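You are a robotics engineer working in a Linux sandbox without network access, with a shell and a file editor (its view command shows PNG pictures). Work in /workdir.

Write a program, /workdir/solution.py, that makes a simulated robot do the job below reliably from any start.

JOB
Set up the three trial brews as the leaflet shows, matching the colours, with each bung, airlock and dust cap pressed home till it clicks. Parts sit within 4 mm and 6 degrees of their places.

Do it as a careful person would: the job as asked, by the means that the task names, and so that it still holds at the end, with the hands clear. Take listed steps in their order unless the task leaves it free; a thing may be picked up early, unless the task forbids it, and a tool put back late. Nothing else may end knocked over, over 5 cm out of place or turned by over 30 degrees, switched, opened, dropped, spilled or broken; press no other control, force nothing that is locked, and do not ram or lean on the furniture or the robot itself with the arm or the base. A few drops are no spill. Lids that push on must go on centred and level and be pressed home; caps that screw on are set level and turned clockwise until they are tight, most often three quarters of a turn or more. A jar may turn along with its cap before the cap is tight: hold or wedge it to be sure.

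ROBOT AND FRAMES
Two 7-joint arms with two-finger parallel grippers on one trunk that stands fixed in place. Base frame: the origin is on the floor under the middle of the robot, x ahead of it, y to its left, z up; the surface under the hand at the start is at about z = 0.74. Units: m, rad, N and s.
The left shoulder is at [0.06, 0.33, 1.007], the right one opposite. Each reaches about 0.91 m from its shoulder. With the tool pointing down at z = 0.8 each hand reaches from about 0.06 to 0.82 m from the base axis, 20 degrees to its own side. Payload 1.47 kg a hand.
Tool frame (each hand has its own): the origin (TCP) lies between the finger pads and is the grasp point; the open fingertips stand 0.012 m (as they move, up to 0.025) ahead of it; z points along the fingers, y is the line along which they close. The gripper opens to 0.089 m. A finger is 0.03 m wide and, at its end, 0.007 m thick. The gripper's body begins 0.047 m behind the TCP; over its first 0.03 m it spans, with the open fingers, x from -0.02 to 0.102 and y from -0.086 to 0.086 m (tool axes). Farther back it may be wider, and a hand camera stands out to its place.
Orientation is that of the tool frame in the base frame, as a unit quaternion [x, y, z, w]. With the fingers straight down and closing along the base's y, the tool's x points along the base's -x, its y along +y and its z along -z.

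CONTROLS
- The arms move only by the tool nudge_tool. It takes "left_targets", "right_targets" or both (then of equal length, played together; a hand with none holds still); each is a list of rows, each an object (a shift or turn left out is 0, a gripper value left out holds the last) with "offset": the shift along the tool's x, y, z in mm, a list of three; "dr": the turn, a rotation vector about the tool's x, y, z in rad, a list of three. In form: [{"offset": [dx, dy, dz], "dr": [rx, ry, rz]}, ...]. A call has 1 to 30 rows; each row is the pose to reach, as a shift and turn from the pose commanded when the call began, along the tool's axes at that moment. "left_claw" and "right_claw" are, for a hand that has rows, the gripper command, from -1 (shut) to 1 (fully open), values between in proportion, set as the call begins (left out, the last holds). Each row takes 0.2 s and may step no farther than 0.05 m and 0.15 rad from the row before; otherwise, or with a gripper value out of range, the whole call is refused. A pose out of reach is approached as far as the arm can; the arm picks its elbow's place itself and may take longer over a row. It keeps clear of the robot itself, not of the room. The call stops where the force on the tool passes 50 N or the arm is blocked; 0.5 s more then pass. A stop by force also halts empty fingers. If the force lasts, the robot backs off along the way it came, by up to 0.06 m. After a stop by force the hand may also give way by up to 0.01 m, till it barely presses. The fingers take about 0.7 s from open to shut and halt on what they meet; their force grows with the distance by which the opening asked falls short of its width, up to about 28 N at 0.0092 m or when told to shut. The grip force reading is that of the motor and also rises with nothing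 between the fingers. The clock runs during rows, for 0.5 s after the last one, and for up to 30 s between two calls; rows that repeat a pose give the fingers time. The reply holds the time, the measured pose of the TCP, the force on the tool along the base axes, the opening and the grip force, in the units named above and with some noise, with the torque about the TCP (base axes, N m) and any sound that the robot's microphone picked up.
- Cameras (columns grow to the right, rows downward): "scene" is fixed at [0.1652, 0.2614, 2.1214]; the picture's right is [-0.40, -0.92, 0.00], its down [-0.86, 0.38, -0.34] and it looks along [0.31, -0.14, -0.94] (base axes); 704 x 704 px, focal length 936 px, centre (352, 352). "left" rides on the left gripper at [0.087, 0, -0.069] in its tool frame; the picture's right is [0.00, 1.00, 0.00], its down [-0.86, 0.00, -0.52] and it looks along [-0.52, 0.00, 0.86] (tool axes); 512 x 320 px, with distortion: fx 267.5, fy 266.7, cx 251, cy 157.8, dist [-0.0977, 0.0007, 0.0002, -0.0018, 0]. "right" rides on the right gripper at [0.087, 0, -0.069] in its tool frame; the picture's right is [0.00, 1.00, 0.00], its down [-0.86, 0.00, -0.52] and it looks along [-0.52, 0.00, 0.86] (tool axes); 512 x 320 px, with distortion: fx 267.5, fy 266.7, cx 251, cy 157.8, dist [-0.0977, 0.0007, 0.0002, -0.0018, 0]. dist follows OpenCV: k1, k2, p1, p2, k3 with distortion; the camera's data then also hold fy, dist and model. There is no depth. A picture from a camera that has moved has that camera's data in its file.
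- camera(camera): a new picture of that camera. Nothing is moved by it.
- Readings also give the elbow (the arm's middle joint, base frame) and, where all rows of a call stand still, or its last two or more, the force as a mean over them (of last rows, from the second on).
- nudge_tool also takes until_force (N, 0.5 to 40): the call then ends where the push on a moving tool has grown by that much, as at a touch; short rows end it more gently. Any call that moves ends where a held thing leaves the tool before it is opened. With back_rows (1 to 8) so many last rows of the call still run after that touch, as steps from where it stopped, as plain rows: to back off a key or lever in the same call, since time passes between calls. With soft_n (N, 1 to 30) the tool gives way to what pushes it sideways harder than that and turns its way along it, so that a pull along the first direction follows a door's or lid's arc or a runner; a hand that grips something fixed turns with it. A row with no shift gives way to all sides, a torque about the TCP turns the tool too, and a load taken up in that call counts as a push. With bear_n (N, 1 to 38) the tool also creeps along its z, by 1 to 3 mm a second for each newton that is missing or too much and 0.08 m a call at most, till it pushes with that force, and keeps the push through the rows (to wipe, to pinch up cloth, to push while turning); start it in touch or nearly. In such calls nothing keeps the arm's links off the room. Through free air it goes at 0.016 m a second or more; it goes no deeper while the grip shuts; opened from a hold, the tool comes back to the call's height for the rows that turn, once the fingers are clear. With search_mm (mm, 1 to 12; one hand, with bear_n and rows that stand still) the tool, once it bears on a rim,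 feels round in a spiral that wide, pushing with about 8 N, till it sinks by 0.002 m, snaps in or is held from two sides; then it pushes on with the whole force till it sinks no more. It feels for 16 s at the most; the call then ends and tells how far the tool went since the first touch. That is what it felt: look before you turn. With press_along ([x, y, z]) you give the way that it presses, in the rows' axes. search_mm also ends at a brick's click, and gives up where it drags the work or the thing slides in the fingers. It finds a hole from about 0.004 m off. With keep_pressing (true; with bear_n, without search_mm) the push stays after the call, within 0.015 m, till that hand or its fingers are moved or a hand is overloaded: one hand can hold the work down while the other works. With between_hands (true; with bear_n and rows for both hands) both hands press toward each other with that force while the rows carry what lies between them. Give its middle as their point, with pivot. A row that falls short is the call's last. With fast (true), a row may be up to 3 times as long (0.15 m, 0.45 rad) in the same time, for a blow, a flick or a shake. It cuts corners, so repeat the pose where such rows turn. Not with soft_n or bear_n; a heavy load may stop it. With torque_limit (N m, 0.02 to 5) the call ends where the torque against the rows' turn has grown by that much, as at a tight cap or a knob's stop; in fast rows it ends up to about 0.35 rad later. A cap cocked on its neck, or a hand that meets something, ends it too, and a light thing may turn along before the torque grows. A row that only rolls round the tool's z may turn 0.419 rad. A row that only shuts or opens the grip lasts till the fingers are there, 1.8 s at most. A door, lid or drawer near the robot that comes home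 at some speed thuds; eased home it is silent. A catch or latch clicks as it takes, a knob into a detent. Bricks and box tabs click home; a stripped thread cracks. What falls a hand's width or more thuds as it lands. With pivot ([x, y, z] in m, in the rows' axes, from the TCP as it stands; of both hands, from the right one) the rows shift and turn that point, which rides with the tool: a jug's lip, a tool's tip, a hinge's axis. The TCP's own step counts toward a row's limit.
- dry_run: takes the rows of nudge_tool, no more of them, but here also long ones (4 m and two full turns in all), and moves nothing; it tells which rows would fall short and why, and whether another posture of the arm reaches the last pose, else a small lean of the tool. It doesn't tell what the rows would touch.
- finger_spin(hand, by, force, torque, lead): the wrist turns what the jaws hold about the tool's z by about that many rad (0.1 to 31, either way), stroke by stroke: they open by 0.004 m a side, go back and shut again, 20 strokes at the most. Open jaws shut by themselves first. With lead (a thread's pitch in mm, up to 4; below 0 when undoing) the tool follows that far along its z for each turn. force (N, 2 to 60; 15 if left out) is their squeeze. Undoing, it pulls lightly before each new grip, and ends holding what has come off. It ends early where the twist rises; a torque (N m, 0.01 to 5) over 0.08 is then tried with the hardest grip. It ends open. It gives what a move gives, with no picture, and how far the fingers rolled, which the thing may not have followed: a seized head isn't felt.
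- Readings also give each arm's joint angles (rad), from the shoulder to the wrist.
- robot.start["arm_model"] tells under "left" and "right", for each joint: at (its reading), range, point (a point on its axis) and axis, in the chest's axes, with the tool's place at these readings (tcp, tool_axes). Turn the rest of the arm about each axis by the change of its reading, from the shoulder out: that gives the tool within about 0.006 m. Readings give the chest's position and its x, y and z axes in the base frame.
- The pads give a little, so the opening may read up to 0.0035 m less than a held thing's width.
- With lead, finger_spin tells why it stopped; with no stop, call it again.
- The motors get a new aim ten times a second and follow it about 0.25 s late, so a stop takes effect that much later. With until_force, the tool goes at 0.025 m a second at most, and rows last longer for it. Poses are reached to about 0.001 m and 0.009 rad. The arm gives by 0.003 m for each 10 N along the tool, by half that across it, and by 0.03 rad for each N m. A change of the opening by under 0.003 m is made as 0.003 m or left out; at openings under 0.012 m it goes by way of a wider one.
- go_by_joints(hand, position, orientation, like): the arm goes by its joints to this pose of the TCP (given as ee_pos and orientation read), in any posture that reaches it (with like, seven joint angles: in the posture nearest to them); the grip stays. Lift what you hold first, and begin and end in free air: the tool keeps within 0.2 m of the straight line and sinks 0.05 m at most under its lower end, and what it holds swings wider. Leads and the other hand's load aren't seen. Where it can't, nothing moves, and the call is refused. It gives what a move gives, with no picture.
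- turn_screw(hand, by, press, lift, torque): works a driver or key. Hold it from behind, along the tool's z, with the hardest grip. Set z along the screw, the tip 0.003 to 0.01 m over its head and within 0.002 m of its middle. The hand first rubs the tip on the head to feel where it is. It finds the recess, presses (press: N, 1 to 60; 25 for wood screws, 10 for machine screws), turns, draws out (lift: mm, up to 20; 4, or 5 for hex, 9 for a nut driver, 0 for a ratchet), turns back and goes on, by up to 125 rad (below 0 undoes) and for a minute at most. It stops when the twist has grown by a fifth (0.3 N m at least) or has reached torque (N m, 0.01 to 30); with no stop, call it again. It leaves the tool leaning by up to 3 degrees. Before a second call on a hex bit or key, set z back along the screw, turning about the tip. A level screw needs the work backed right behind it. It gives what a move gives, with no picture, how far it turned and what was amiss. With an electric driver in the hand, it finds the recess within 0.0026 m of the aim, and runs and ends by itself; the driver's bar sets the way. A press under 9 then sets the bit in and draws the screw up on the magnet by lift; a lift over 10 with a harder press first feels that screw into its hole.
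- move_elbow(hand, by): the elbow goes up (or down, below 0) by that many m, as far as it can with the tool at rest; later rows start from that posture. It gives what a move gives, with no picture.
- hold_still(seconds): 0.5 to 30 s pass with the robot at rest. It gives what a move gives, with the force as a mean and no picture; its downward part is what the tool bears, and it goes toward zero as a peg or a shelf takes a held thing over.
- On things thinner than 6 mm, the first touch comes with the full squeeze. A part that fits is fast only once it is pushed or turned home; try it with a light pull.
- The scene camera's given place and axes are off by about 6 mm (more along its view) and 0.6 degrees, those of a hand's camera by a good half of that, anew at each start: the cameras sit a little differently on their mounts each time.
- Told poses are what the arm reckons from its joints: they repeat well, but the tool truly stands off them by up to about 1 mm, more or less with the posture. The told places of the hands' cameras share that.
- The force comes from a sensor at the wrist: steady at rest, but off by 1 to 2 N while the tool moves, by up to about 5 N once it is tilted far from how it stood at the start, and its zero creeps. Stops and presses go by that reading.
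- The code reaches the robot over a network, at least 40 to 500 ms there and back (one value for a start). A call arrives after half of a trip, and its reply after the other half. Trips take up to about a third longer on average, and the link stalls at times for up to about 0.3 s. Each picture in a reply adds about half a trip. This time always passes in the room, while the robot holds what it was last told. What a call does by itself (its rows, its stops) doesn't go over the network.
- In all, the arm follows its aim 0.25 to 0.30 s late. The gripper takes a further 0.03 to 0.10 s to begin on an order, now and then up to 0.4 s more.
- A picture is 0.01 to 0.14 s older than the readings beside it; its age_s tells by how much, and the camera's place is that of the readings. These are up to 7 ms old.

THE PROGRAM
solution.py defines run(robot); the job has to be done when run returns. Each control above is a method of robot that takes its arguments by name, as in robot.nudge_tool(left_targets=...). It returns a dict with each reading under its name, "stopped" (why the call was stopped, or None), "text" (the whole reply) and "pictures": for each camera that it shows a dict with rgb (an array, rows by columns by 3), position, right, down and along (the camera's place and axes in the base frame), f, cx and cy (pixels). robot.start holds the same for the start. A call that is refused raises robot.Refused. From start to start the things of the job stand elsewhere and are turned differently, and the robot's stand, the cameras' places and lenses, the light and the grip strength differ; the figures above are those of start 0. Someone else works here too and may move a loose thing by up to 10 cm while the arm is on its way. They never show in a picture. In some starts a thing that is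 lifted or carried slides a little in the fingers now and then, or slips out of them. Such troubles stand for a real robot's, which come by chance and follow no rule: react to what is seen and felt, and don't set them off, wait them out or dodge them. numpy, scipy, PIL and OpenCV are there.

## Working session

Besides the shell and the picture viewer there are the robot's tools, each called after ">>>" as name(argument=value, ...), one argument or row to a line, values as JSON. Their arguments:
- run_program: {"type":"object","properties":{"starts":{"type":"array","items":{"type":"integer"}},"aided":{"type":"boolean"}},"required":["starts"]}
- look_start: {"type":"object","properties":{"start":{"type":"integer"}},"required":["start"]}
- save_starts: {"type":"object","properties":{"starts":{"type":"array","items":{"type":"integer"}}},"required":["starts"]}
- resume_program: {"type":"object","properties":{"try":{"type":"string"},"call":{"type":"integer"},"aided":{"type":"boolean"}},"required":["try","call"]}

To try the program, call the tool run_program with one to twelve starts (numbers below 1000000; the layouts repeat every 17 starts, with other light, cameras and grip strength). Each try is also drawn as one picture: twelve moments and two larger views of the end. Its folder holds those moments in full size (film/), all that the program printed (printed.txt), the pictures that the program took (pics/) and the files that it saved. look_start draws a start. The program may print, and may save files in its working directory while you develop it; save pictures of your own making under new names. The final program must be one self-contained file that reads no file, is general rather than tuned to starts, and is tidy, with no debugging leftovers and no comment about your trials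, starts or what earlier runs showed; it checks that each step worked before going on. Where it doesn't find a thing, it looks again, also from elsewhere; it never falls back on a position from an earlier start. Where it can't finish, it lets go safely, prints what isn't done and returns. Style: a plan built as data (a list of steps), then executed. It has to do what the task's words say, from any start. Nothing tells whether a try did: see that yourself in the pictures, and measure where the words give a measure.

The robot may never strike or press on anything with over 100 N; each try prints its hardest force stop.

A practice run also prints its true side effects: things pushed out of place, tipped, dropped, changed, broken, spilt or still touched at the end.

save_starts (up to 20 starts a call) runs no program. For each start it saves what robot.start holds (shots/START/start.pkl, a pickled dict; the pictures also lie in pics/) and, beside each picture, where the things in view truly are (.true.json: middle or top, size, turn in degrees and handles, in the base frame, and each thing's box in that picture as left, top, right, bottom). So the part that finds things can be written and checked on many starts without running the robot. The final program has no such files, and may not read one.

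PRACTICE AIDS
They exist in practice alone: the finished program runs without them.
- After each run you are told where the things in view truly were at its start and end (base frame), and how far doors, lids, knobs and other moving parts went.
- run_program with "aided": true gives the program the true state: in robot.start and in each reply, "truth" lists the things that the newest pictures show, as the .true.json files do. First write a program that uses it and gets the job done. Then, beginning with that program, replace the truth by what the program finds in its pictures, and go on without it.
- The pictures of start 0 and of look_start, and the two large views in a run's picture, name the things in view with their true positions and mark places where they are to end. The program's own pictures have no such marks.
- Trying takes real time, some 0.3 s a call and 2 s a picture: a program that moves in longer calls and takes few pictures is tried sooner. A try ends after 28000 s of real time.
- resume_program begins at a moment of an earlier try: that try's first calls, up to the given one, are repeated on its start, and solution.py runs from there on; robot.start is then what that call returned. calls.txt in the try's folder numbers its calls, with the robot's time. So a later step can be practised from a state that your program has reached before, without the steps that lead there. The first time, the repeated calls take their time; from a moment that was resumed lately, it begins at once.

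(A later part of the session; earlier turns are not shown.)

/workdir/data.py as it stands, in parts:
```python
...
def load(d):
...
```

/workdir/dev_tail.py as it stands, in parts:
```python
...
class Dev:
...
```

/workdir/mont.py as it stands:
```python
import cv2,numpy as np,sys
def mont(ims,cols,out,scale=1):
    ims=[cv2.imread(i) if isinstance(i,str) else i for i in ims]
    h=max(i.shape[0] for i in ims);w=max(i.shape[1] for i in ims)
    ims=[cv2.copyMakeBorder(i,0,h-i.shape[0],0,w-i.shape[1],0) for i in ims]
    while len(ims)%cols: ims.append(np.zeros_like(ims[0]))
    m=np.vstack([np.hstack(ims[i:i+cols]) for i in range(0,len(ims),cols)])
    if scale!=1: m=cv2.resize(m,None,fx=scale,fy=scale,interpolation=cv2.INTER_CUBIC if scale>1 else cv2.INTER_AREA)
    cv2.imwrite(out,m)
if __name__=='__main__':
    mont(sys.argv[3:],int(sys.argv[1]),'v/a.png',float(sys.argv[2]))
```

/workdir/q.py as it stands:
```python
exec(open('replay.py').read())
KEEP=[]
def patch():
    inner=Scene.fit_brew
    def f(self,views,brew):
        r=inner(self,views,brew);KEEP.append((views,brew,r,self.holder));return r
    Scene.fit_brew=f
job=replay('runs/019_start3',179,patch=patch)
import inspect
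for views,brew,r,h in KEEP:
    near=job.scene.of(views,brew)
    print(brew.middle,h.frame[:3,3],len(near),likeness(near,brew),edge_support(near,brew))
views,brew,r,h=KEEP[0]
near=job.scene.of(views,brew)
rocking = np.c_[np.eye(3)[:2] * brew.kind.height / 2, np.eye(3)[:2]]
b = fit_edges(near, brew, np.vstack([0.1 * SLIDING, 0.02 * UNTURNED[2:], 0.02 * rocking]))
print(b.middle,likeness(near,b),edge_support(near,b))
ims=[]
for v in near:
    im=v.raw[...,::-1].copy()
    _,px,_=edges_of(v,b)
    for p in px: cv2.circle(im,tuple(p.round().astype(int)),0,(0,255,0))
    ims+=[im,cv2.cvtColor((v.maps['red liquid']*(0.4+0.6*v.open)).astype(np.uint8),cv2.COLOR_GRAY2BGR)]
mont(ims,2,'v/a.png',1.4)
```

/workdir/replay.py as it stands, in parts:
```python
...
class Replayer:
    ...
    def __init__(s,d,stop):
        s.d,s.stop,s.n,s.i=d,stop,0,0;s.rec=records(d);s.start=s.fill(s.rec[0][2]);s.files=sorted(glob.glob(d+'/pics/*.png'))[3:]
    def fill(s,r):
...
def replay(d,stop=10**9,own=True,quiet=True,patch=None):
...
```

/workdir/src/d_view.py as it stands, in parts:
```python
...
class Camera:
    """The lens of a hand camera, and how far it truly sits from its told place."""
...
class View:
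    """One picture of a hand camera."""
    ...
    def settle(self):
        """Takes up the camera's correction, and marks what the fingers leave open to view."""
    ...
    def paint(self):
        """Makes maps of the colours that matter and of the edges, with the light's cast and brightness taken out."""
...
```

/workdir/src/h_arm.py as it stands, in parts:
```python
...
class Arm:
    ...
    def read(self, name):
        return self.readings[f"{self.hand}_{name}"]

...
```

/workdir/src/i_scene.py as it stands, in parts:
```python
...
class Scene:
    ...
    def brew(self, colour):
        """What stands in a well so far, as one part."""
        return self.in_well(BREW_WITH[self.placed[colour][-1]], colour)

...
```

```bash
cd /workdir && cat src/k_job.py
```

```text
# ----------------------------------------------------------------------------------------------
# The job
# ----------------------------------------------------------------------------------------------
SURVEY = ((0.44, -0.13, -30, 50), (0.43, -0.34, 30, 50), (0.62, -0.24, 0, 40), (0.64, -0.32, 60, 5), (0.70, -0.45, -60, 5))
SURVEY_HEIGHT = 1.16        # of the camera; above: its x and y and the tool's azimuth and lean, for the right hand
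HOPS = np.vstack([np.zeros(3), 0.0018 * heading(circle(6)[[0, 3, 1, 4, 2, 5]]), 0.0036 * heading(circle(10))])
TOUCH_FORCE, PROBE_FORCE, HELD_FORCE, PRESS_FORCE = 4, 6, 30, 40
LAID_FROM = 0.008           # how far the fingertips may stand below a small part that is laid down
MOST_LEAN = np.radians(4.5)


@dataclass(eq=False)
class Carry:
    """How to take a part and where to bring it: to its seat, or else to one of some frames on the table."""
    cost: float
    pick: Reach = None
    rests: np.ndarray = None


class Job:
    def __init__(self, robot):
        readings = dict(robot.start)
        self.arms = [Arm(robot, readings, hand) for hand in HANDS]
        self.scene = Scene(self.arms)
        self.first_views = [arm.view() for arm in self.arms]
        self.random = np.random.default_rng(0)
        self.home = set()           # the kinds and colours of the parts that are home

    # -- Moving about and looking

    def other(self, arm):
        return self.arms[1 - self.arms.index(arm)]

    def nearer(self, point):
        return min(self.arms, key=lambda arm: norm(arm.kinematics.shoulder - point))

    def things(self, arm, without=None):
        """What an arm has to keep clear of while the other is parked, apart from the floor."""
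        other = self.other(arm)
        return self.scene.furniture() + self.scene.parts(without) + [other.body(other.parked)]

    def park(self, arm):
        other = self.other(arm)
        arm.travel(arm.parked, self.scene.floor + self.scene.furniture() + self.scene.parts() + [other.body(other.posture)])

    def send(self, arm, posture):
        self.park(self.other(arm))
        arm.travel(posture, self.things(arm) + self.scene.floor)

    def survey(self):
        """Looks over the whole table with both hands; each further time from other places."""
        views, self.first_views = self.first_views, []
        scatter = 0 if views else np.array([0.05, 0.07, 25, 8])
        for arm, side in zip(self.arms[::-1], (1, -1)):
            arm.jaws(WIDE_OPEN)
            for x, y, azimuth, lean in SURVEY + scatter * self.random.normal(size=np.shape(SURVEY)):
                axes = leaning(side * np.radians(azimuth), np.radians(lean))
                postures, strain = arm.kinematics.solve(pose(axes, (x, side * y, SURVEY_HEIGHT) - axes @ arm.camera.on_tool[:3, 3])[None])
                if np.isfinite(strain[0]) and arm.room(postures, self.things(arm) + self.scene.floor)[1][0] > 0.02:
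                    with contextlib.suppress(NoWay):
                        self.send(arm, postures[0])
                        views.append(arm.look())
        if self.scene.table is None:
            calibrate(views)
        self.scene.take_in(views)

    def inspect(self, arm, part, count, points=None, like=None):
        """Close views of a part, or of some points near it, from several sides."""
        blockers = self.scene.furniture() + self.scene.parts(without=part)
        postures, costs, sights = viewpoints(arm, part.hull() if points is None else points,
                                             self.things(arm) + self.scene.floor, blockers, like)
        views = []
        while len(views) < count and np.isfinite(costs).any():
            best = np.argmin(costs + 0.3 * norm(postures - arm.posture))
            costs[best] = np.inf
            with contextlib.suppress(NoWay):
                self.send(arm, postures[best])
                views.append(self.look_past(arm))
                costs += 3 * ramp(angle_between(sights, sights[best]), 1.1, 0)
        if not views:
            raise Trouble(f"there is no way to look at the {part}")
        return views

    def look_past(self, arm):
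        """A view without what the hand holds; from it, the place of that in the fingers is measured."""
        view = arm.look()
        if not arm.held:
            return view
        held = fit_in_hand(view, arm.held)
        if credibility([view], held.moved(view.tool)) < ABSENT:
            raise Trouble(f"the {held} is not seen in the fingers")
        arm.held = held
        return masked(view, [held.moved(view.tool)])

    def examine(self, arm, kind, colour):
        """The uppermost part of a brew as close views show it. If it isn't there, it counts as lost."""
        views = self.inspect(arm, self.scene.brew(colour), 3)
        below = self.scene.follow(views, kind, colour)
        if below:
            part = Part.standing(kind, colour, below.top - 0.7 * kind.sinks * below.axis, below.axis)
            near = self.scene.of(views, part)
            part = fit_edges(near, part, np.diag([0.0015, 0.0015, 0.004, 0.08, 0.08, 0.08])[:5])
            part = part if credibility(near, part) > CREDIBLE else None
        else:
            part = self.scene.fit_brew(views, self.scene.brew(colour))
        if not part:
            self.scene.placed[colour].remove(kind)
            self.home.discard((kind, colour))
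            raise Trouble(f"the {colour} {kind.name} was not found")
        return part

    # -- Choosing how to carry a part

    def beneath(self, colour):
        return [self.scene.brew(colour)] if self.scene.placed[colour] else []

    def puts(self, arm, options, goals, close, carried=None):
        things = [thing for thing in self.things(arm, without=carried)
                  if not any(isinstance(thing, Part) and overlap(thing, near) for near in close)]
        return reaches(arm, goals, options, things, self.scene.floor, close)

    def choose(self, part, viewer, rests=None):
        """The best way to carry a part to its seat, or to one of some frames; the hand that has seen it is preferred."""
        uses = [FOR_ALL] + [FOR_UPRIGHT] * int(part.lean < 0.2) + [FOR_SHIFTING] * (rests is not None)
        options = [hold for hold in holds(part.kind) if hold.use in uses]
        goals, close = (self.scene.seat(part.kind, part.colour).frame @ SPINS, self.beneath(part.colour)) if rests is None else (rests, [])
        carries = [Carry(np.inf)]
        for arm in self.arms:
            picks = reaches(arm, part.frame @ SPINS, options, self.things(arm, without=part), self.scene.floor, [part])
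            picks = {pick.hold: pick for pick in best_of_families(picks)}
            carries += [Carry(picks[put.hold].cost + put.cost - put.hold.cost - (arm is viewer), picks[put.hold], rests)
                        for put in self.puts(arm, list(picks), goals, close, part)]
        return min(carries, key=lambda carry: carry.cost + self.random.normal(0, 0.05))

    def resting_frames(self, kind):
        """Frames of a part at rest on free spots of the table."""
        parts = [Part(kind, "", np.zeros(3), axis) for lean in kind.rests
                 for axis in heading(np.pi + np.radians((0, -30, 30, -60, 60, -90, 90)) if lean else [0]) * np.sin(lean) + UP * np.cos(lean)]
        return np.concatenate([shifted(part.frame, spot + (LAID_FROM * (kind != BOTTLE) - part.lowest) * UP) @ SPINS
                               for spot in self.scene.free_spots(2) for part in parts])

    def prepare(self, kind, colour, bearable):
        """A part, close views of it by the hand that is to take it, and the way to carry it.

        It goes by way of the table where the cost of the straight way is more than bearable."""
        viewer = views = None
        for _ in range(6):
            if (kind, colour) not in self.scene.loose:
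                raise Trouble(f"the {colour} {kind.name} is no longer where it was")
            part = self.scene.loose[kind, colour]
            carry = self.choose(part, viewer) if bearable else Carry(np.inf)
            if carry.cost > bearable:
                detour = self.choose(part, viewer, self.resting_frames(kind))
                carry = detour if detour.cost + 2 < carry.cost else carry
            if viewer and (not carry.pick or carry.pick.arm is viewer):
                return part, views, carry
            viewer = carry.pick.arm if carry.pick else self.nearer(part.middle)
            views = self.inspect(viewer, part, 3)
            self.scene.review(views, part)
            now = self.scene.loose.get((kind, colour))
            viewer = viewer if now and norm(now.middle - part.middle) < 0.02 else None
        raise Trouble(f"the {colour} {kind.name} is not seen clearly")

    # -- Taking and setting down

    def take(self, part, views, reach):
        """Comes down just over a part, sees that it is still there, and lifts it."""
        arm = reach.arm
        arm.jaws(reach.opening)
        self.send(arm, reach.posture)
        tips = apply(reach.tool, grid((-0.016, 0.016), (-reach.opening / 2, reach.opening / 2), [fingertip(reach.opening)]))
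        share = np.clip((part.highest + 0.006 - tips[:, 2].min()) / reach.way[2], 0.3, 1)
        arm.move(shifted(reach.tool, share * reach.way))
        last = self.scene.of([arm.look()], part)
        now = fit_edges(self.scene.of(views, part) + last, part, 0.05 * UNTURNED)
        if last and credibility(last, now) < ABSENT:
            arm.move(shifted(reach.tool, reach.way), within=0.01)
            raise Trouble(f"the {part} is no longer where it was")
        goal = shifted(reach.tool, now.middle - part.middle)
        arm.move(shifted(goal, share * reach.way))
        arm.line(goal, step=0.01, until_force=TOUCH_FORCE)
        arrived = norm(arm.tool[:3, 3] - goal[:3, 3]) < 0.004
        inside = now.moved(np.linalg.inv(arm.tool))
        if arrived:
            arm.jaws(0)
        if not arrived or not -0.007 < arm.gap - reach.hold.width < 0.004:
            self.let_go(reach)
            raise Trouble(f"the fingers missed the {part}")
        axis = unit(inside.axis * (1, 0, 1)) if abs(inside.axis[1]) < 0.7 else unit(inside.axis * (0, 1, 0))
        arm.held = replace(inside, middle=inside.middle * (1, 0, 1), axis=axis)
        del self.scene.loose[part.kind, part.colour]
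        arm.rise(HOVER * UP)
        self.look_past(arm)

    def let_go(self, reach):
        reach.arm.held = None
        reach.arm.jaws(reach.opening)
        reach.arm.rise(reach.way)

    def replan(self, arm, goals, close):
        """The best way to set down what an arm holds, as it truly lies in the fingers."""
        hold = Hold(np.linalg.inv(arm.held.frame), arm.gap + (0.005 if arm.held.kind == BUNG else 0.001), FOR_ALL, 0, ())
        found = self.puts(arm, [hold], goals, close) or self.puts(arm, [hold], shifted(goals, 0.004 * UP), close)
        if not found:
            raise Trouble(f"there is no way to set down the {arm.held}")
        return found[0]

    def set_aside(self, arm, goals):
        """Lays what an arm holds on a free spot of the table."""
        reach = self.replan(arm, goals, [])
        self.send(arm, reach.posture)
        arm.line(shifted(reach.tool, -(LAID_FROM + 0.008) * UP), until_force=TOUCH_FORCE)
        part = arm.held.moved(arm.tool)
        self.scene.loose[part.kind, part.colour] = part
        self.let_go(reach)

    def make_room(self, part):
        """Moves the nearest neighbour of a part out of its way."""
        for other in sorted(self.scene.loose.values(), key=lambda other: norm(other.middle - part.middle))[1:4]:
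            if norm(other.middle - part.middle) < 0.15:
                other, views, carry = self.prepare(other.kind, other.colour, bearable=0)
                if carry.pick:
                    self.take(other, views, carry.pick)
                    return self.set_aside(carry.pick.arm, carry.rests)
        raise Trouble(f"there is no way to take the {part}")

    # -- Seating a part

    def place(self, kind, colour):
        """Takes a part to its seat, by way of the table if it can't be gripped as it lies."""
        for detours in range(5):
            part, views, carry = self.prepare(kind, colour, bearable=6 + 3 * detours)
            seat = self.scene.seat(kind, colour)
            if norm((part.foot - seat.foot) * (1, 1, 0.4)) < 0.005 and part.lean < 0.15:
                del self.scene.loose[kind, colour]
                return
            if not carry.pick:
                self.make_room(part)
                continue
            self.take(part, views, carry.pick)
            if carry.rests is None:
                return self.insert(carry.pick.arm, kind, colour)
            self.set_aside(carry.pick.arm, carry.rests)
        raise Trouble(f"there is no way to bring the {colour} {kind.name} to its place")

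    def aim(self, reach, kind, colour):
        """Looks at a seat from near the start of a reach. Gives the part as it is to sit, and the tool's pose for that."""
        arm, holder = reach.arm, self.scene.holder
        if kind == BOTTLE:
            mark, points = holder.dot(colour), np.array([holder.dot(own).top + 0.003 * UP for own in COLOURS + (colour, colour)])
        else:
            mark = self.scene.brew(colour)
            points = mark.hull()[mark.hull()[:, 2] > HOLDER_TOP + 0.03]
        below = self.scene.follow(self.inspect(arm, mark, 2, points, shifted(reach.tool, reach.way)), kind, colour)
        seat = Part.standing(kind, colour, below.top - kind.sinks * below.axis, below.axis) if below else self.scene.seat(kind, colour)
        held = arm.held.moved(reach.tool)
        swing = turn(unit(np.cross(held.axis, seat.axis)) * angle_between(held.axis, seat.axis))
        return seat, pose(swing @ reach.tool[:3, :3], seat.foot + swing @ (reach.tool[:3, 3] - held.foot))

    def insert(self, arm, kind, colour):
        """Sets what an arm holds into its seat, and pushes it home if it clicks there."""
        for attempt in range(4):
            reach = self.replan(arm, self.scene.seat(kind, colour).frame @ SPINS, self.beneath(colour))
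            seat, seated = self.aim(reach, kind, colour)
            if norm(seated[:3, 3] - reach.tool[:3, 3]) > 0.015 or norm(turn_of(seated[:3, :3].T @ reach.tool[:3, :3])) > 0.15:
                continue
            self.send(arm, reach.posture)
            if self.enter(arm, seated, kind, HOPS if attempt else HOPS[:7]):
                if kind == BOTTLE or self.push(arm, seated, HELD_FORCE):
                    self.home.add((kind, colour))
                else:
                    self.look_past(arm)
                if (kind, colour) in self.home or arm.held.moved(arm.tool).foot[2] < seat.foot[2] + kind.sinks - 0.003:
                    self.scene.placed[colour].append(kind)
                    return self.let_go(reach)
            arm.move(shifted(seated, HOVER * UP), within=0.01)
        raise Trouble(f"the {colour} {kind.name} would not go in")

    def probe(self, arm, seated, kind):
        """Lowers a part gently towards its seat. Gives how deep it has gone in."""
        arm.move(shifted(seated, (kind.sinks + 0.005) * UP), within=0.0007)
        arm.line(shifted(seated, -0.006 * UP), step=0.003, until_force=PROBE_FORCE)
        return kind.sinks - (arm.tool[2, 3] - seated[2, 3])

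    def enter(self, arm, seated, kind, hops):
        """Tries places close to a seat till a part goes in and doesn't land on the rim. Tells whether it did."""
        depths, enough = [], 0.0025 if kind == BUNG else 0.5 * kind.sinks
        for hop in hops:
            depths.append(self.probe(arm, shifted(seated, hop), kind))
            if depths[-1] > max(depths[:-1], default=-np.inf) - 0.001 and max(depths[-1], depths[-1] - min(depths)) > enough:
                return depths[-1] < kind.sinks + 0.0045
            arm.line(shifted(arm.tool, (max(depths[-1], 0) + 0.005) * UP))
            if max(depths) - min(depths) > enough:
                return self.probe(arm, shifted(seated, hops[np.argmax(depths)]), kind) > max(depths) - 0.001
        return False

    def push(self, arm, seated, force):
        """Pushes down bit by bit till there is a click, and eases off again. Tells whether there was one."""
        clicks, start, unloaded, sent = arm.clicks, arm.tool, arm.force, np.zeros(3)
        for _ in range(16):
            load, now = arm.force - unloaded, arm.tool[:3, 3]
            if arm.clicks > clicks or load[2] > force or now[2] < seated[2, 3] - 0.007:
                break
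            step = (0.6 * (start[:3, 3] - now) + 0.0003 * load) * (1, 1, 0) - 0.004 * UP
            stopped = arm.line(pose(blend(arm.tool, start, 0.6)[:3, :3], now + step))
            sent = arm.tool[:3, 3] - start[:3, 3] if stopped else sent + step
            if stopped:
                break
        arm.line(shifted(arm.tool, 0.85 * (arm.tool[:3, 3] - start[:3, 3] - sent)))
        return arm.clicks > clicks

    def press(self, kind, colour):
        """Presses a part home from above with the fingertips."""
        brew, seat = self.scene.brew(colour), self.scene.seat(kind, colour)
        found = [reach for arm in self.arms for reach in reaches(arm, seat.frame @ SPINS, presses(kind), self.things(arm, without=brew),
                                                                 self.scene.floor, [], openings=((0.0, 0.0),))]
        if not found:
            raise Trouble(f"there is no way to press on the {seat}")
        reach = min(found, key=lambda reach: reach.cost)
        arm, part = reach.arm, self.examine(reach.arm, kind, colour)
        seated = shifted(reach.tool, (part.top - seat.top) * (1, 1, 0))
        arm.jaws(PRESSING_GAP)
        self.send(arm, reach.posture)
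        arm.move(shifted(seated, (kind.sinks + 0.008) * UP))
        arm.line(shifted(seated, -0.004 * UP), step=0.004, until_force=PROBE_FORCE)
        clicked = self.push(arm, seated, PRESS_FORCE)
        arm.rise(reach.way)
        if not clicked and self.examine(arm, kind, colour).top[2] > seat.top[2] + 0.0015:
            raise Trouble(f"the {seat} has not clicked")

    # -- The steps

    def fit(self, kind, colour):
        """Brings a part to its seat and sees that it is home. One that isn't on the table may have fallen into its seat."""
        if self.scene.doubted or (kind, colour) in self.scene.missing():
            self.survey()
        if (kind, colour) in self.scene.loose:
            self.place(kind, colour)
        if kind not in self.scene.placed[colour]:
            self.scene.placed[colour].append(kind)
        if (kind, colour) not in self.home:
            if kind == BOTTLE:
                self.examine(self.nearer(self.scene.holder.well(colour)), kind, colour)
            else:
                self.press(kind, colour)
            self.home.add((kind, colour))

    def check(self, kind, colour):
        """Sees that a brew stands complete and upright, up to its last part."""
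        if self.scene.doubted:
            self.survey()
        part = self.examine(self.nearer(self.scene.holder.well(colour)), kind, colour)
        if part.top[2] > self.scene.seat(kind, colour).top[2] + 0.003:
            self.home.discard((kind, colour))
            raise Trouble(f"the {colour} {kind.name} is not home")

    def clear(self):
        """Takes the hands away from the work."""
        for arm in self.arms:
            self.park(arm)

    def recover(self):
        """Backs off from whatever is close, and lays down what is held."""
        for arm in self.arms:
            with contextlib.suppress(Trouble):
                if arm.room(arm.posture, self.scene.floor + self.scene.furniture() + self.scene.parts())[1][0] < 0.015:
                    arm.rise(0.05 * UP)
            for _ in range(3):
                with contextlib.suppress(Trouble):
                    if arm.held:
                        self.set_aside(arm, self.resting_frames(arm.held.kind))
            if arm.held:
                with contextlib.suppress(Trouble):
                    arm.line(shifted(arm.tool, (TABLE - arm.tool[2, 3]) * UP), until_force=TOUCH_FORCE)
                    arm.held = None
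                    arm.jaws(arm.gap + 0.015)
                    arm.rise(HOVER * UP)
        self.scene.doubted |= bool(self.scene.missing())


# ----------------------------------------------------------------------------------------------
# The plan. As on the leaflet: all bottles, all bungs, all airlocks, all dust caps.
# ----------------------------------------------------------------------------------------------
TRIES = 8


@dataclass(frozen=True)
class Step:
    stage: int              # the steps of one stage may be taken in any order
    words: str
    action: object
    part: tuple = ()        # its kind and colour


PLAN = ([Step(0, "look over the table", Job.survey)]
        + [Step(stage, f"seat the {colour} {kind.name}", Job.fit, (kind, colour))
           for stage, kind in enumerate(KINDS, 1) for colour in COLOURS]
        + [Step(5, f"check the {colour} brew", Job.check, (CAP, colour)) for colour in COLOURS]
        + [Step(6, "take the hands away", Job.clear)])


def run(robot):
    job, done, troubles = Job(robot), set(), {step: [] for step in PLAN}

    def due(step):
        """Whether a step is still to be tried, and all that it builds on is done."""
        earlier = [other for other in PLAN if other.stage < step.stage and other.part[1:] in ((), step.part[1:])]
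        return step not in done and len(troubles[step]) < TRIES and (not step.part or done.issuperset(earlier))

    def order(step):
        """Within a stage, parts that lie come first: the hand needs the most room to seat them."""
        return step.stage, len(troubles[step]) // 2, -getattr(job.scene.loose.get(step.part), "lean", 0)

    while any(map(due, PLAN)):
        step = min(filter(due, PLAN), key=order)
        try:
            step.action(job, *step.part)
            done.add(step)
        except Trouble as trouble:
            troubles[step].append(str(trouble))
            job.recover()
            done = {other for other in done if not other.part or other.part in job.home}
    for step in PLAN:
        if step not in done:
            print(f"Not done: {step.words}", *troubles[step][-1:], sep="; ")
```

```bash
cd /workdir && cat runs/019_start3/log.txt | cut -c1-220 | head -150; ls runs/019_start3 | head -20
```

```text
   0     0 survey 
  39    59 = survey missing [] cam [[0.9, 0.5, 4.0, 0.7, 0.6, 5.5], [2.0, 1.7, -0.7, 0.7, -3.7, -0.3]]
  39    59 place yellow bottle
  48   100  = prepare yellow bottle at [0.689, 0.089, 0.8] lean 55.0 az -87 | ERR [-0.9, -0.5, -1.0] tilt 55 cred 1.46  -0.0 l fam(0.04, 60, 1) c0.5(h0.3) lean5 az-87 op74
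  60   116  = look_past yellow bottle at [0.688, 0.089, 0.875] lean 54.6 az -87 | ERR [-0.8, -1.2, 0.0] tilt 55 in hand [-2.2, 1.0, 7.4] [ 0.865 -0.    -0.502] gap 0.0576
  60   116  = take gap 0.0576 in hand [-2.2, 1.0, 7.4] [ 0.865 -0.    -0.502]
  60   116  = replan l fam() c0.4(h0.0) lean60 az-90 op75
  64   120  = look_past yellow bottle at [0.764, 0.009, 0.897] lean 0.1 az -146 | ERR [-0.3, -1.0, 0.7] tilt 1 in hand [-2.3, 0.9, 7.3] [ 0.864 -0.    -0.504] gap 0.0576
  68   125  = look_past yellow bottle at [0.583, 0.049, 0.861] lean 0.5 az 103 | ERR [-0.5, -1.2, 0.4] tilt 0 in hand [-2.2, 0.9, 7.4] [ 0.863 -0.    -0.505] gap 0.0576
  74   135  = probe 25.2 off [-0.4, -0.3] F [-0.1, 0.7, -4.1]
  76   137 place red bottle
  86   152  = prepare red bottle at [0.7, 0.325, 0.818] lean 0.0 az 0 | ERR [-0.1, -1.0, 0.5] tilt 0 cred 1.06  -0.7 l fam(0.116, 15, 1) c0.1(h0.0) lean15 az30 op48
  97   167  = look_past red bottle at [0.7, 0.324, 0.892] lean 0.3 az 67 | ERR [-0.1, -0.7, 0.4] tilt 0 in hand [-15.0, 0.1, 67.5] [ 0.259  0.    -0.966] gap 0.0314
  97   167  = take gap 0.0314 in hand [-15.0, 0.1, 67.5] [ 0.259  0.    -0.966]
  97   167  = replan l fam() c0.1(h0.0) lean15 az-0 op48
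 101   173  = look_past red bottle at [0.564, -0.011, 0.862] lean 0.3 az -149 | ERR [-0.1, -0.1, 0.3] tilt 1 in hand [-14.6, 0.4, 67.6] [ 0.251  0.    -0.968] gap 0.0314
 104   176  = look_past red bottle at [0.564, -0.07, 0.861] lean 0.3 az -150 | ERR [0.1, -0.3, 0.3] tilt 1 in hand [-14.5, 0.4, 67.7] [ 0.251  0.    -0.968] gap 0.0314
 110   188  = probe 25.9 off [0.5, -0.2] F [0.8, -0.2, -2.2]
 112   191 place blue bottle
 121   203  = prepare blue bottle at [0.624, 0.238, 0.818] lean 0.0 az 0 | ERR [-0.8, -1.3, 0.5] tilt 0 cred 1.18  -0.5 l fam(0.116, 30, 1) c0.3(h0.1) lean30 az15 op48
 132   218  = look_past blue bottle at [0.625, 0.237, 0.893] lean 0.9 az -151 | ERR [0.3, -0.7, 0.6] tilt 1 in hand [-29.1, 0.6, 63.7] [ 0.486 -0.    -0.874] gap 0.0317
 132   218  = take gap 0.0317 in hand [-29.1, 0.6, 63.7] [ 0.486 -0.    -0.874]
 132   218  = replan l fam() c0.2(h0.0) lean29 az-30 op49
 136   224  = look_past blue bottle at [0.561, -0.1, 0.861] lean 0.8 az 149 | ERR [0.2, -1.4, 0.2] tilt 1 in hand [-28.3, 0.7, 64.2] [ 0.475  0.    -0.88 ] gap 0.0317
 139   227  = look_past blue bottle at [0.55, -0.199, 0.896] lean 0.8 az 148 | ERR [0.1, -1.5, 0.3] tilt 1 in hand [-28.4, 0.7, 64.1] [ 0.475 -0.    -0.88 ] gap 0.0317
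 145   238  = probe 25.5 off [0.7, -0.2] F [0.0, -0.3, -1.8]
 147   241 place red bung
 158   260  = prepare red bung at [0.589, -0.447, 0.756] lean 87.1 az 172 | ERR [-2.0, -0.3, 0.8] tilt 90 cred 1.46  0.8 r fam(0.014, 90, -1) c1.3(h1.1) lean3 az172 op46
 169   274  = look_past red bung at [0.59, -0.449, 0.831] lean 89.7 az 172 | ERR [-1.0, -1.3, 0.7] tilt 90 in hand [19.9, 1.0, 17.3] [-0.999 -0.     0.046] gap 0.0243
 169   274  = take gap 0.0243 in hand [19.9, 1.0, 17.3] [-0.999 -0.     0.046]
 169   274  = replan r fam() c0.5(h0.0) lean93 az-30 op45
 174   280  = look_past red bung at [0.614, 0.06, 0.894] lean 0.2 az -29 | ERR [0.4, 1.5, 1.5] tilt 1 in hand [20.0, 0.9, 17.2] [-0.999 -0.     0.048] gap 0.0243
 178   284  = look_past red bung at [0.714, 0.071, 0.895] lean 0.2 az -27 | ERR [0.6, 1.4, 1.7] tilt 1 in hand [20.0, 0.8, 17.2] [-0.999 -0.     0.048] gap 0.0243
 178   284  = fit_brew NOT SEEN
 178   284  = fit_brew NOT SEEN
 178   284  TROUBLE in insert : the holder is not where it was
 178   284 recover 
 178   284  set_aside 
 178   284   = replan r fam() c0.3(h0.0) lean3 az-150 op45
 183   296 survey 
 220   351  TROUBLE in survey : the holder is not in sight
 220   351 recover 
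 220   351 survey 
 254   418  TROUBLE in survey : the holder is not in sight
 254   418 recover 
 254   418 survey 
 290   497 = survey missing [] cam [[0.9, 0.5, 4.0, 0.7, 0.6, 5.5], [2.0, 1.7, -0.7, 0.7, -3.7, -0.3]]
 290   497 place blue bung
 300   539  = prepare blue bung at [0.663, -0.404, 0.764] lean 0.0 az 0 | ERR [-0.7, -0.9, 0.0] tilt 0 cred 1.54  0.3 r fam(0.014, 30, 1) c1.1(h0.8) lean30 az60 op46
 311   553  = look_past blue bung at [0.664, -0.403, 0.839] lean 2.4 az 62 | ERR [0.5, -1.3, 0.0] tilt 1 in hand [-14.8, 1.0, 28.5] [ 0.535  0.    -0.845] gap 0.0237
 311   553  = take gap 0.0237 in hand [-14.8, 1.0, 28.5] [ 0.535  0.    -0.845]
 311   553  = replan r fam() c0.2(h0.0) lean32 az45 op45
 315   559  = look_past blue bung at [0.638, 0.052, 0.894] lean 0.2 az 90 | ERR [1.0, -0.7, 1.0] tilt 2 in hand [-14.9, 0.9, 28.4] [ 0.535  0.    -0.845] gap 0.0237
 319   563  = look_past blue bung at [0.631, 0.171, 0.894] lean 0.3 az 82 | ERR [0.6, -0.7, 0.2] tilt 2 in hand [-14.9, 0.9, 28.4] [ 0.536  0.    -0.844] gap 0.0237
 319   563  = fit_brew NOT SEEN
 319   563  = fit_brew NOT SEEN
 319   563  TROUBLE in insert : the holder is not where it was
 319   563 recover 
 319   563  set_aside 
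 319   563   TROUBLE in replan : there is no way to set down the blue bung
 319   563  set_aside 
 319   563   TROUBLE in replan : there is no way to set down the blue bung
 319   563  set_aside 
 319   563   TROUBLE in replan : there is no way to set down the blue bung
 322   573 survey 
 359   627  TROUBLE in survey : the holder is not in sight
 359   627 recover 
 359   627 survey 
 387   686  TROUBLE in survey : the holder is not in sight
 387   686 recover 
 387   686 survey 
 423   762  TROUBLE in survey : the holder is not in sight
 423   762 recover 
 423   762 survey 
 457   835  TROUBLE in survey : the holder is not in sight
 457   835 recover 
 457   835 survey 
 487   900  TROUBLE in survey : the holder is not in sight
 487   900 recover 
 487   900 survey 
 523   976 = survey missing [] cam [[0.9, 0.5, 4.0, 0.7, 0.6, 5.5], [2.0, 1.7, -0.7, 0.7, -3.7, -0.3]]
 523   976 place yellow bung
 533  1013  = prepare yellow bung at [0.619, -0.293, 0.764] lean 0.0 az 0 | ERR [-0.8, -0.8, 0.0] tilt 0 cred 1.39  -0.1 r fam(0.014, 15, 1) c0.7(h0.6) lean15 az-30 op46
 545  1028  = look_past yellow bung at [0.619, -0.294, 0.839] lean 2.0 az 150 | ERR [-1.0, -0.8, 1.0] tilt 0 in hand [-4.0, 1.0, 29.0] [ 0.218 -0.    -0.976] gap 0.025
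 545  1028  = take gap 0.0250 in hand [-4.0, 1.0, 29.0] [ 0.218 -0.    -0.976]
 545  1028  = replan r fam() c0.1(h0.0) lean13 az-0 op46
 548  1032  = look_past yellow bung at [0.633, -0.131, 0.895] lean 0.1 az 74 | ERR [-0.4, -1.3, 0.7] tilt 2 in hand [-4.0, 1.0, 29.0] [ 0.217 -0.    -0.976] gap 0.025
 553  1039  = look_past yellow bung at [0.632, -0.01, 0.894] lean 0.1 az 141 | ERR [-0.7, -1.2, 0.5] tilt 2 in hand [-4.0, 0.9, 29.0] [ 0.215 -0.    -0.977] gap 0.025
 553  1039  = fit_brew yellow bottle at [0.673, -0.07, 0.822] lean 0.2 az -89 | ERR [-1.1, -0.7, 0.5] tilt 0 cred 0.98
 558  1048  = probe 3.8 off [1.1, -0.4] F [0.4, -0.3, -0.3]
 571  1061  = push off [1.1, 0.5, -6.2] F [1.6, 0.7, 4.9] clicked False
 573  1062  = look_past yellow bung at [0.673, -0.069, 0.892] lean 1.9 az -176 | ERR [-1.1, -1.1, -0.7] tilt 2 in hand [-2.1, 1.0, 19.7] [ 0.17  -0.    -0.986] gap 0.0307
 575  1065 press yellow bung
 584  1075  = fit_brew yellow bottle at [0.674, -0.07, 0.822] lean 0.1 az 150 | ERR [-0.2, -0.9, 0.5] tilt 0 cred 1.07
 584  1075  = examine yellow bung at [0.674, -0.07, 0.894] lean 0.8 az -38 | ERR [0.0, -0.9, 0.5] tilt 3
 598  1094  ! stopped in row 1 (right hand): the force on the tool passed its limit at 50 N (the readings are from after the stop); the commanded pose is now the measured one snap
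 599  1095  = push off [-0.1, 0.4, 0.3] F [-0.7, 0.1, 0.9] clicked True
 600  1096 place blue bung
 611  1111  = prepare blue bung at [0.63, 0.172, 0.764] lean 0.0 az 0 | ERR [-0.4, -0.9, 0.0] tilt 0 cred 1.43  0.3 l fam(0.014, 15, 1) c1.1(h0.8) lean15 az0 op46
 623  1128  = look_past blue bung at [0.629, 0.171, 0.837] lean 2.1 az 15 | ERR [-1.0, -1.3, -2.4] tilt 1 in hand [7.5, 0.9, 28.8] [ 0.29  -0.    -0.957] gap 0.0243
 623  1128  = take gap 0.0243 in hand [7.5, 0.9, 28.8] [ 0.29  -0.    -0.957]
 623  1128  = replan l fam() c0.1(h0.0) lean17 az-15 op45
 627  1132  = look_past blue bung at [0.641, 0.061, 0.894] lean 0.1 az -145 | ERR [-0.5, -1.1, -2.2] tilt 2 in hand [7.4, 0.9, 28.7] [ 0.291 -0.    -0.957] gap 0.0243
 632  1137  = look_past blue bung at [0.718, 0.196, 0.894] lean 0.2 az 21 | ERR [-1.1, -1.5, -2.6] tilt 2 in hand [7.4, 0.8, 28.7] [ 0.291 -0.    -0.957] gap 0.0243
 632  1137  = fit_brew NOT SEEN
 632  1137  = fit_brew NOT SEEN
 632  1137  TROUBLE in insert : the holder is not where it was
 632  1137 recover 
 632  1137  set_aside 
 632  1137   TROUBLE in replan : there is no way to set down the blue bung
 632  1137  set_aside 
 632  1137   TROUBLE in replan : there is no way to set down the blue bung
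 632  1137  set_aside 
 632  1137   TROUBLE in replan : there is no way to set down the blue bung
 635  1147 survey 
 671  1201  TROUBLE in survey : the holder is not in sight
 671  1201 recover 
 671  1201 survey 
 702  1258 = survey missing [] cam [[0.9, 0.5, 4.0, 0.7, 0.6, 5.5], [2.0, 1.7, -0.7, 0.7, -3.7, -0.3]]
 702  1258 place red bung
 712  1287  TROUBLE in prepare : the red bung is no longer where it was
 712  1287 recover 
 712  1287 survey 
 748  1343  TROUBLE in survey : the holder is not in sight
 748  1343 recover 
 748  1343 survey 
 783  1411 = survey missing [] cam [[0.9, 0.5, 4.0, 0.7, 0.6, 5.5], [2.0, 1.7, -0.7, 0.7, -3.7, -0.3]]
 783  1411 place blue bung
 792  1439  = prepare blue bung at [0.718, 0.196, 0.764] lean 0.0 az 0 | ERR [0.4, -0.6, 0.0] tilt 0 cred 1.45  inf None
 792  1439  make_room blue bung
 792  1439   TROUBLE in make_room : there is no way to take the blue bung
 792  1439 recover 
 792  1439 place blue bung
 800  1450  = prepare blue bung at [0.718, 0.196, 0.764] lean 0.0 az 0 | ERR [-0.1, -0.6, 0.0] tilt 0 cred 1.51  inf None
 800  1450  make_room blue bung
 800  1450   TROUBLE in make_room : there is no way to take the blue bung
 800  1450 recover 
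 800  1450 place red bung
 810  1465  = prepare red bung at [0.454, -0.249, 0.756] lean 86.8 az -151 | ERR [-0.5, -0.8, 1.1] tilt 90 cred 1.50  1.8 r fam(0.014, 75, -1) c2.3(h1.1) lean12 az29 op46
 821  1479  = look_past red bung at [0.454, -0.25, 0.826] lean 89.8 az -151 | ERR [-1.6, -1.6, -2.6] tilt 90 in hand [17.7, 0.5, 23.9] [-0.979 -0.    -0.205] gap 0.025
 821  1479  = take gap 0.0250 in hand [17.7, 0.5, 23.9] [-0.979 -0.    -0.205]
 821  1479  = replan r fam() c0.5(h0.0) lean78 az-30 op46
 825  1485  = look_past red bung at [0.55, 0.028, 0.894] lean 0.3 az -139 | ERR [3.3, -0.8, 3.4] tilt 2 in hand [17.7, 0.5, 24.0] [-0.979 -0.    -0.206] gap 0.025
 829  1490  = look_past red bung at [0.645, 0.113, 0.93] lean 0.1 az -33 | ERR [4.2, -0.3, 2.5] tilt 2 in hand [17.8, 0.5, 24.0] [-0.979 -0.    -0.206] gap 0.025
 829  1490  = fit_brew red bottle at [0.688, 0.02, 0.823] lean 0.8 az 83 | ERR [3.4, 0.1, 2.2] tilt 0 cred 1.01
 834  1497  = probe 7.4 off [0.6, -1.1] F [0.3, -0.1, -4.5]
 839  1502  !  snap
 840  1503  = push off [0.7, -0.0, 1.5] F [2.2, 1.3, 1.6] clicked True
 842  1506 place blue bung
 853  1523  = prepare blue bung at [0.718, 0.196, 0.764] lean 0.0 az 0 | ERR [0.3, -0.7, 0.0] tilt 0 cred 1.41  inf None
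calls.log
calls.txt
film
film.png
log.txt
pics
printed.txt
rec.pkl
solution.py
```

```bash
cd /workdir && sed -i 's/job=replay(.runs\/019_start3.,179,patch=patch)/job=replay("runs\/019_start3",179,patch=patch,quiet=False)/' q.py && time python3 q.py 2>&1 | tail -30 | cut -c1-200
```

```text
   0     0 survey 
  39    59 = survey missing [] cam [[0.9, 0.5, 4.0, 0.7, 0.6, 5.5], [2.0, 1.7, -0.7, 0.7, -3.7, -0.3]]
  39    59 place yellow bottle
  48   100  = prepare yellow bottle at [0.689, 0.089, 0.8] lean 55.0 az -87 | ERR [-0.9, -0.5, -1.0] tilt 55 cred 1.46  -0.0 l fam(0.04, 60, 1) c0.5(h0.3) lean5 az-87 op74
  60   116  = look_past yellow bottle at [0.688, 0.089, 0.875] lean 54.6 az -87 | ERR [-0.8, -1.2, 0.0] tilt 55 in hand [-2.2, 1.0, 7.4] [ 0.865 -0.    -0.502] gap 0.0576
  60   116  = take gap 0.0576 in hand [-2.2, 1.0, 7.4] [ 0.865 -0.    -0.502]
  60   116  = replan l fam() c0.4(h0.0) lean60 az-90 op75
  64   120  = look_past yellow bottle at [0.764, 0.009, 0.897] lean 0.1 az -146 | ERR [-0.3, -1.0, 0.7] tilt 1 in hand [-2.3, 0.9, 7.3] [ 0.864 -0.    -0.504] gap 0.0576
  68   125  = look_past yellow bottle at [0.583, 0.049, 0.861] lean 0.5 az 103 | ERR [-0.5, -1.2, 0.4] tilt 0 in hand [-2.2, 0.9, 7.4] [ 0.863 -0.    -0.505] gap 0.0576
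  74   135  = probe 25.2 off [-0.4, -0.3] F [-0.1, 0.7, -4.1]
  76   137 place red bottle
  86   152  TROUBLE in prepare : the red bottle is no longer where it was
  86   152 recover 
  86   152 survey 
DIVERGED at 88 nudge_tool go_by_joints
Traceback (most recent call last):
  File "/workdir/q.py", line 13, in <module>
    views,brew,r,h=KEEP[0]
                   ~~~~^^^
IndexError: list index out of range
real	0m39.421s
user	1m8.519s
sys	0m0.698s
```

```bash
cd /workdir && ls runs/019_start3/pics | grep png | sort -n | tail -3; ls runs/019_start3/pics/*.png | wc -l; sed -i "s|s.files=sorted(glob.glob(d+'/pics/\*.png'))\[3:\]|s.files=sorted(glob.glob(d+'/pics/*.png'),key=lambda f:int(f.split('/')[-1].split('_')[0]))[3:]|" replay.py && time python3 q.py 2>&1 | tail -8 | cut -c1-200
```

```text
1146_right.png
1150_right.png
1154_right.png
243
 178   284  = fit_brew NOT SEEN
 178   284  TROUBLE in insert : the holder is not where it was
 178   284 recover 
 178   284  set_aside 
 178   284   = replan r fam() c0.3(h0.0) lean3 az-150 op45
[0.683 0.019 0.822] [ 0.673 -0.07   0.78 ] 2 0.3170813004974523 -0.038373034
[0.683 0.019 0.822] [ 0.673 -0.07   0.78 ] 2 0.3170813004974523 -0.038373034
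[0.685 0.022 0.823] 0.3220619466083674 0.15047942
real	0m53.830s
user	1m23.234s
sys	0m0.933s
```

View /workdir/v/a.png

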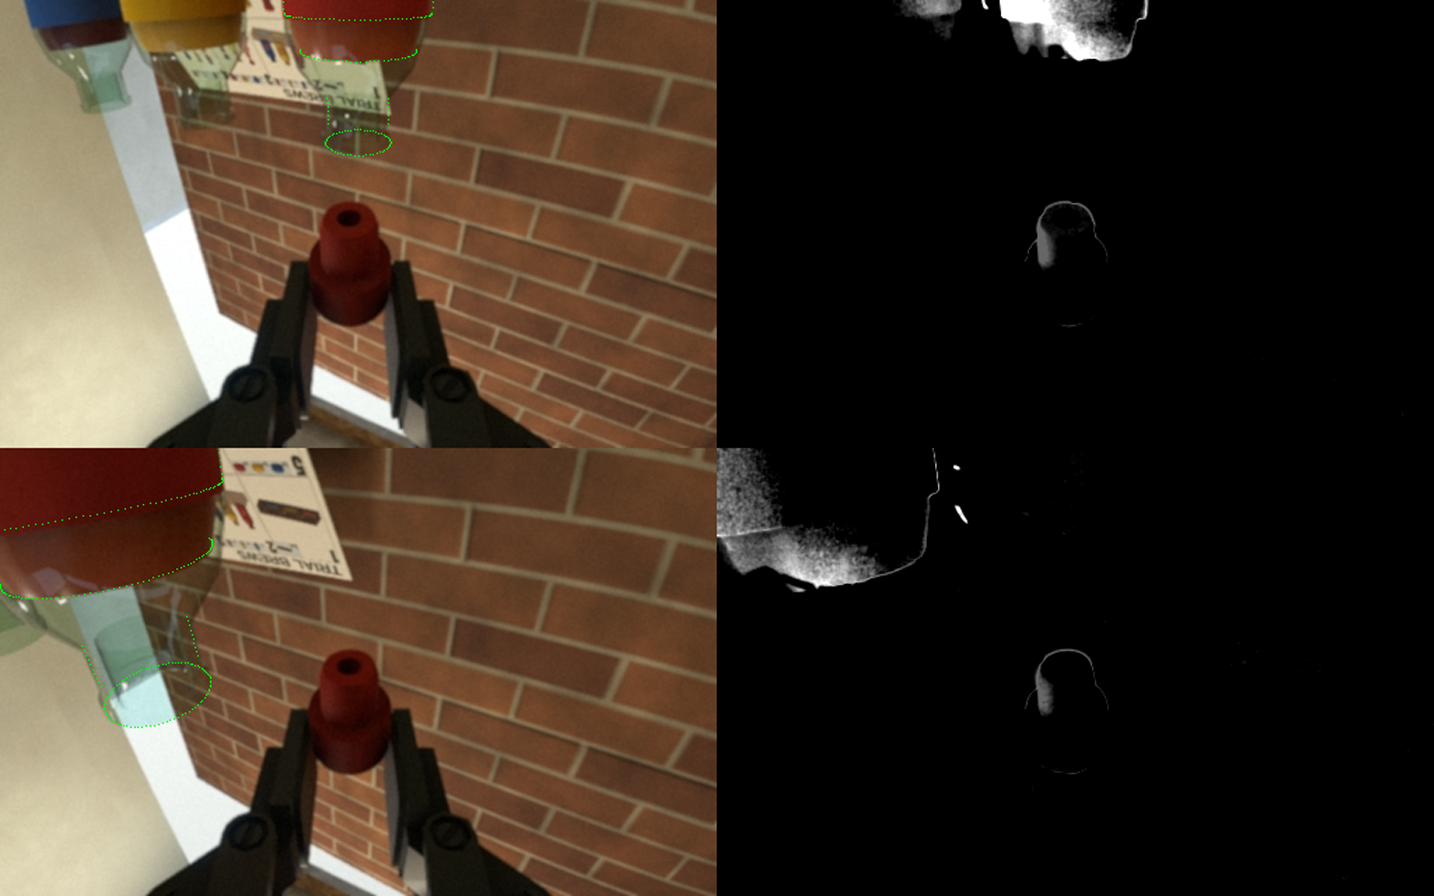

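```bash
cd /workdir && cat > q.py <<'EOF'
exec(open('replay.py').read())
KEEP=[];SURV=[]
def patch():
    inner=Scene.fit_brew
    def f(self,views,brew):
        r=inner(self,views,brew);KEEP.append((Dev.n,[slim(v) for v in views],brew.colour,brew.middle,r is not None,self.holder.frame));return r
    Scene.fit_brew=f
    inn=Scene.take_in
    def g(self,views):
        SURV.append((Dev.n,[slim(v) for v in views],{c:[k.name for k in p] for c,p in self.placed.items()},self.holder and (self.holder.frame,self.holder.colours),self.table))
        return inn(self,views)
    Scene.take_in=g
def slim(v): return (Dev.job.arms.index([a for a in Dev.job.arms if a.camera is v.camera][0]),v.raw,v.told,v.on_tool,v.gap)
job=replay('runs/019_start3',720,patch=patch)
pickle.dump((KEEP,SURV,[a.camera.__dict__ for a in job.arms]),open('s3.pkl','wb'))
print([(k[0],k[2],k[3],k[4]) for k in KEEP]);print([(s[0],len(s[1]),s[3] and s[3][0][:2,[0,3]].ravel(),s[3] and s[3][1]) for s in SURV])
EOF
time python3 q.py 2>&1 | tail -8 | cut -c1-1800
```

```text
[(178, 'red', array([0.683, 0.019, 0.822]), False), (178, 'red', array([0.683, 0.019, 0.822]), False), (319, 'blue', array([0.694, 0.108, 0.822]), False), (319, 'blue', array([0.694, 0.108, 0.822]), False), (553, 'yellow', array([ 0.673, -0.069,  0.822]), True), (584, 'yellow', array([ 0.674, -0.07 ,  0.822]), True), (632, 'blue', array([0.695, 0.109, 0.822]), False), (632, 'blue', array([ 0.664, -0.159,  0.822]), False)]
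[(39, 12, None, None), (220, 10, array([-0.112,  0.673, -0.994, -0.07 ]), ('red', 'yellow', 'blue')), (254, 9, array([-0.112,  0.673, -0.994, -0.07 ]), ('red', 'yellow', 'blue')), (290, 9, array([-0.112,  0.673, -0.994, -0.07 ]), ('red', 'yellow', 'blue')), (359, 9, array([-0.115,  0.684, -0.993,  0.019]), ('blue', 'red', 'yellow')), (387, 7, array([-0.115,  0.684, -0.993,  0.019]), ('blue', 'red', 'yellow')), (423, 9, array([-0.115,  0.684, -0.993,  0.019]), ('blue', 'red', 'yellow')), (457, 8, array([-0.115,  0.684, -0.993,  0.019]), ('blue', 'red', 'yellow')), (487, 8, array([-0.115,  0.684, -0.993,  0.019]), ('blue', 'red', 'yellow')), (523, 10, array([-0.115,  0.684, -0.993,  0.019]), ('blue', 'red', 'yellow')), (671, 10, array([-0.113,  0.674, -0.994, -0.069]), ('red', 'yellow', 'blue')), (702, 8, array([-0.113,  0.674, -0.994, -0.069]), ('red', 'yellow', 'blue'))]
real	4m36.743s
user	8m27.926s
sys	0m4.948s
```

```bash
cd /workdir && cat > ld.py <<'EOF'
import glob,pickle,time
from mont import mont
exec(compile('\n\n'.join(open(f).read() for f in sorted(glob.glob('src/*.py'))),'src','exec'))
np.set_printoptions(suppress=True, linewidth=200, precision=3)
def cams_of(ds):
    out=[]
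    for d in ds:
        c=Camera.__new__(Camera);c.__dict__.update(d);out.append(c)
    return out
def fat(s,cams):
    v=View.__new__(View);v.camera,v.raw,v.told,v.on_tool,v.gap=cams[s[0]],*s[1:];v.settle();v.paint();return v
def grey(m): return cv2.cvtColor(np.uint8(m),cv2.COLOR_GRAY2BGR)
EOF
cat > q2.py <<'EOF'
exec(open('ld.py').read())
KEEP,SURV,C=pickle.load(open('s3.pkl','rb'));cams=cams_of(C)
vs=[fat(s,cams) for s in KEEP[0][1]]+[fat(s,cams) for s in SURV[3][1][:3]]
ims=[]
for v in vs: ims+=[v.raw[...,::-1].copy(),grey(v.maps['red']),grey(v.maps['red liquid']),grey(v.maps['dark wood'])]
mont(ims,4,'v/a.png',0.85)
EOF
python3 q2.py
```

```text
(no output)
```

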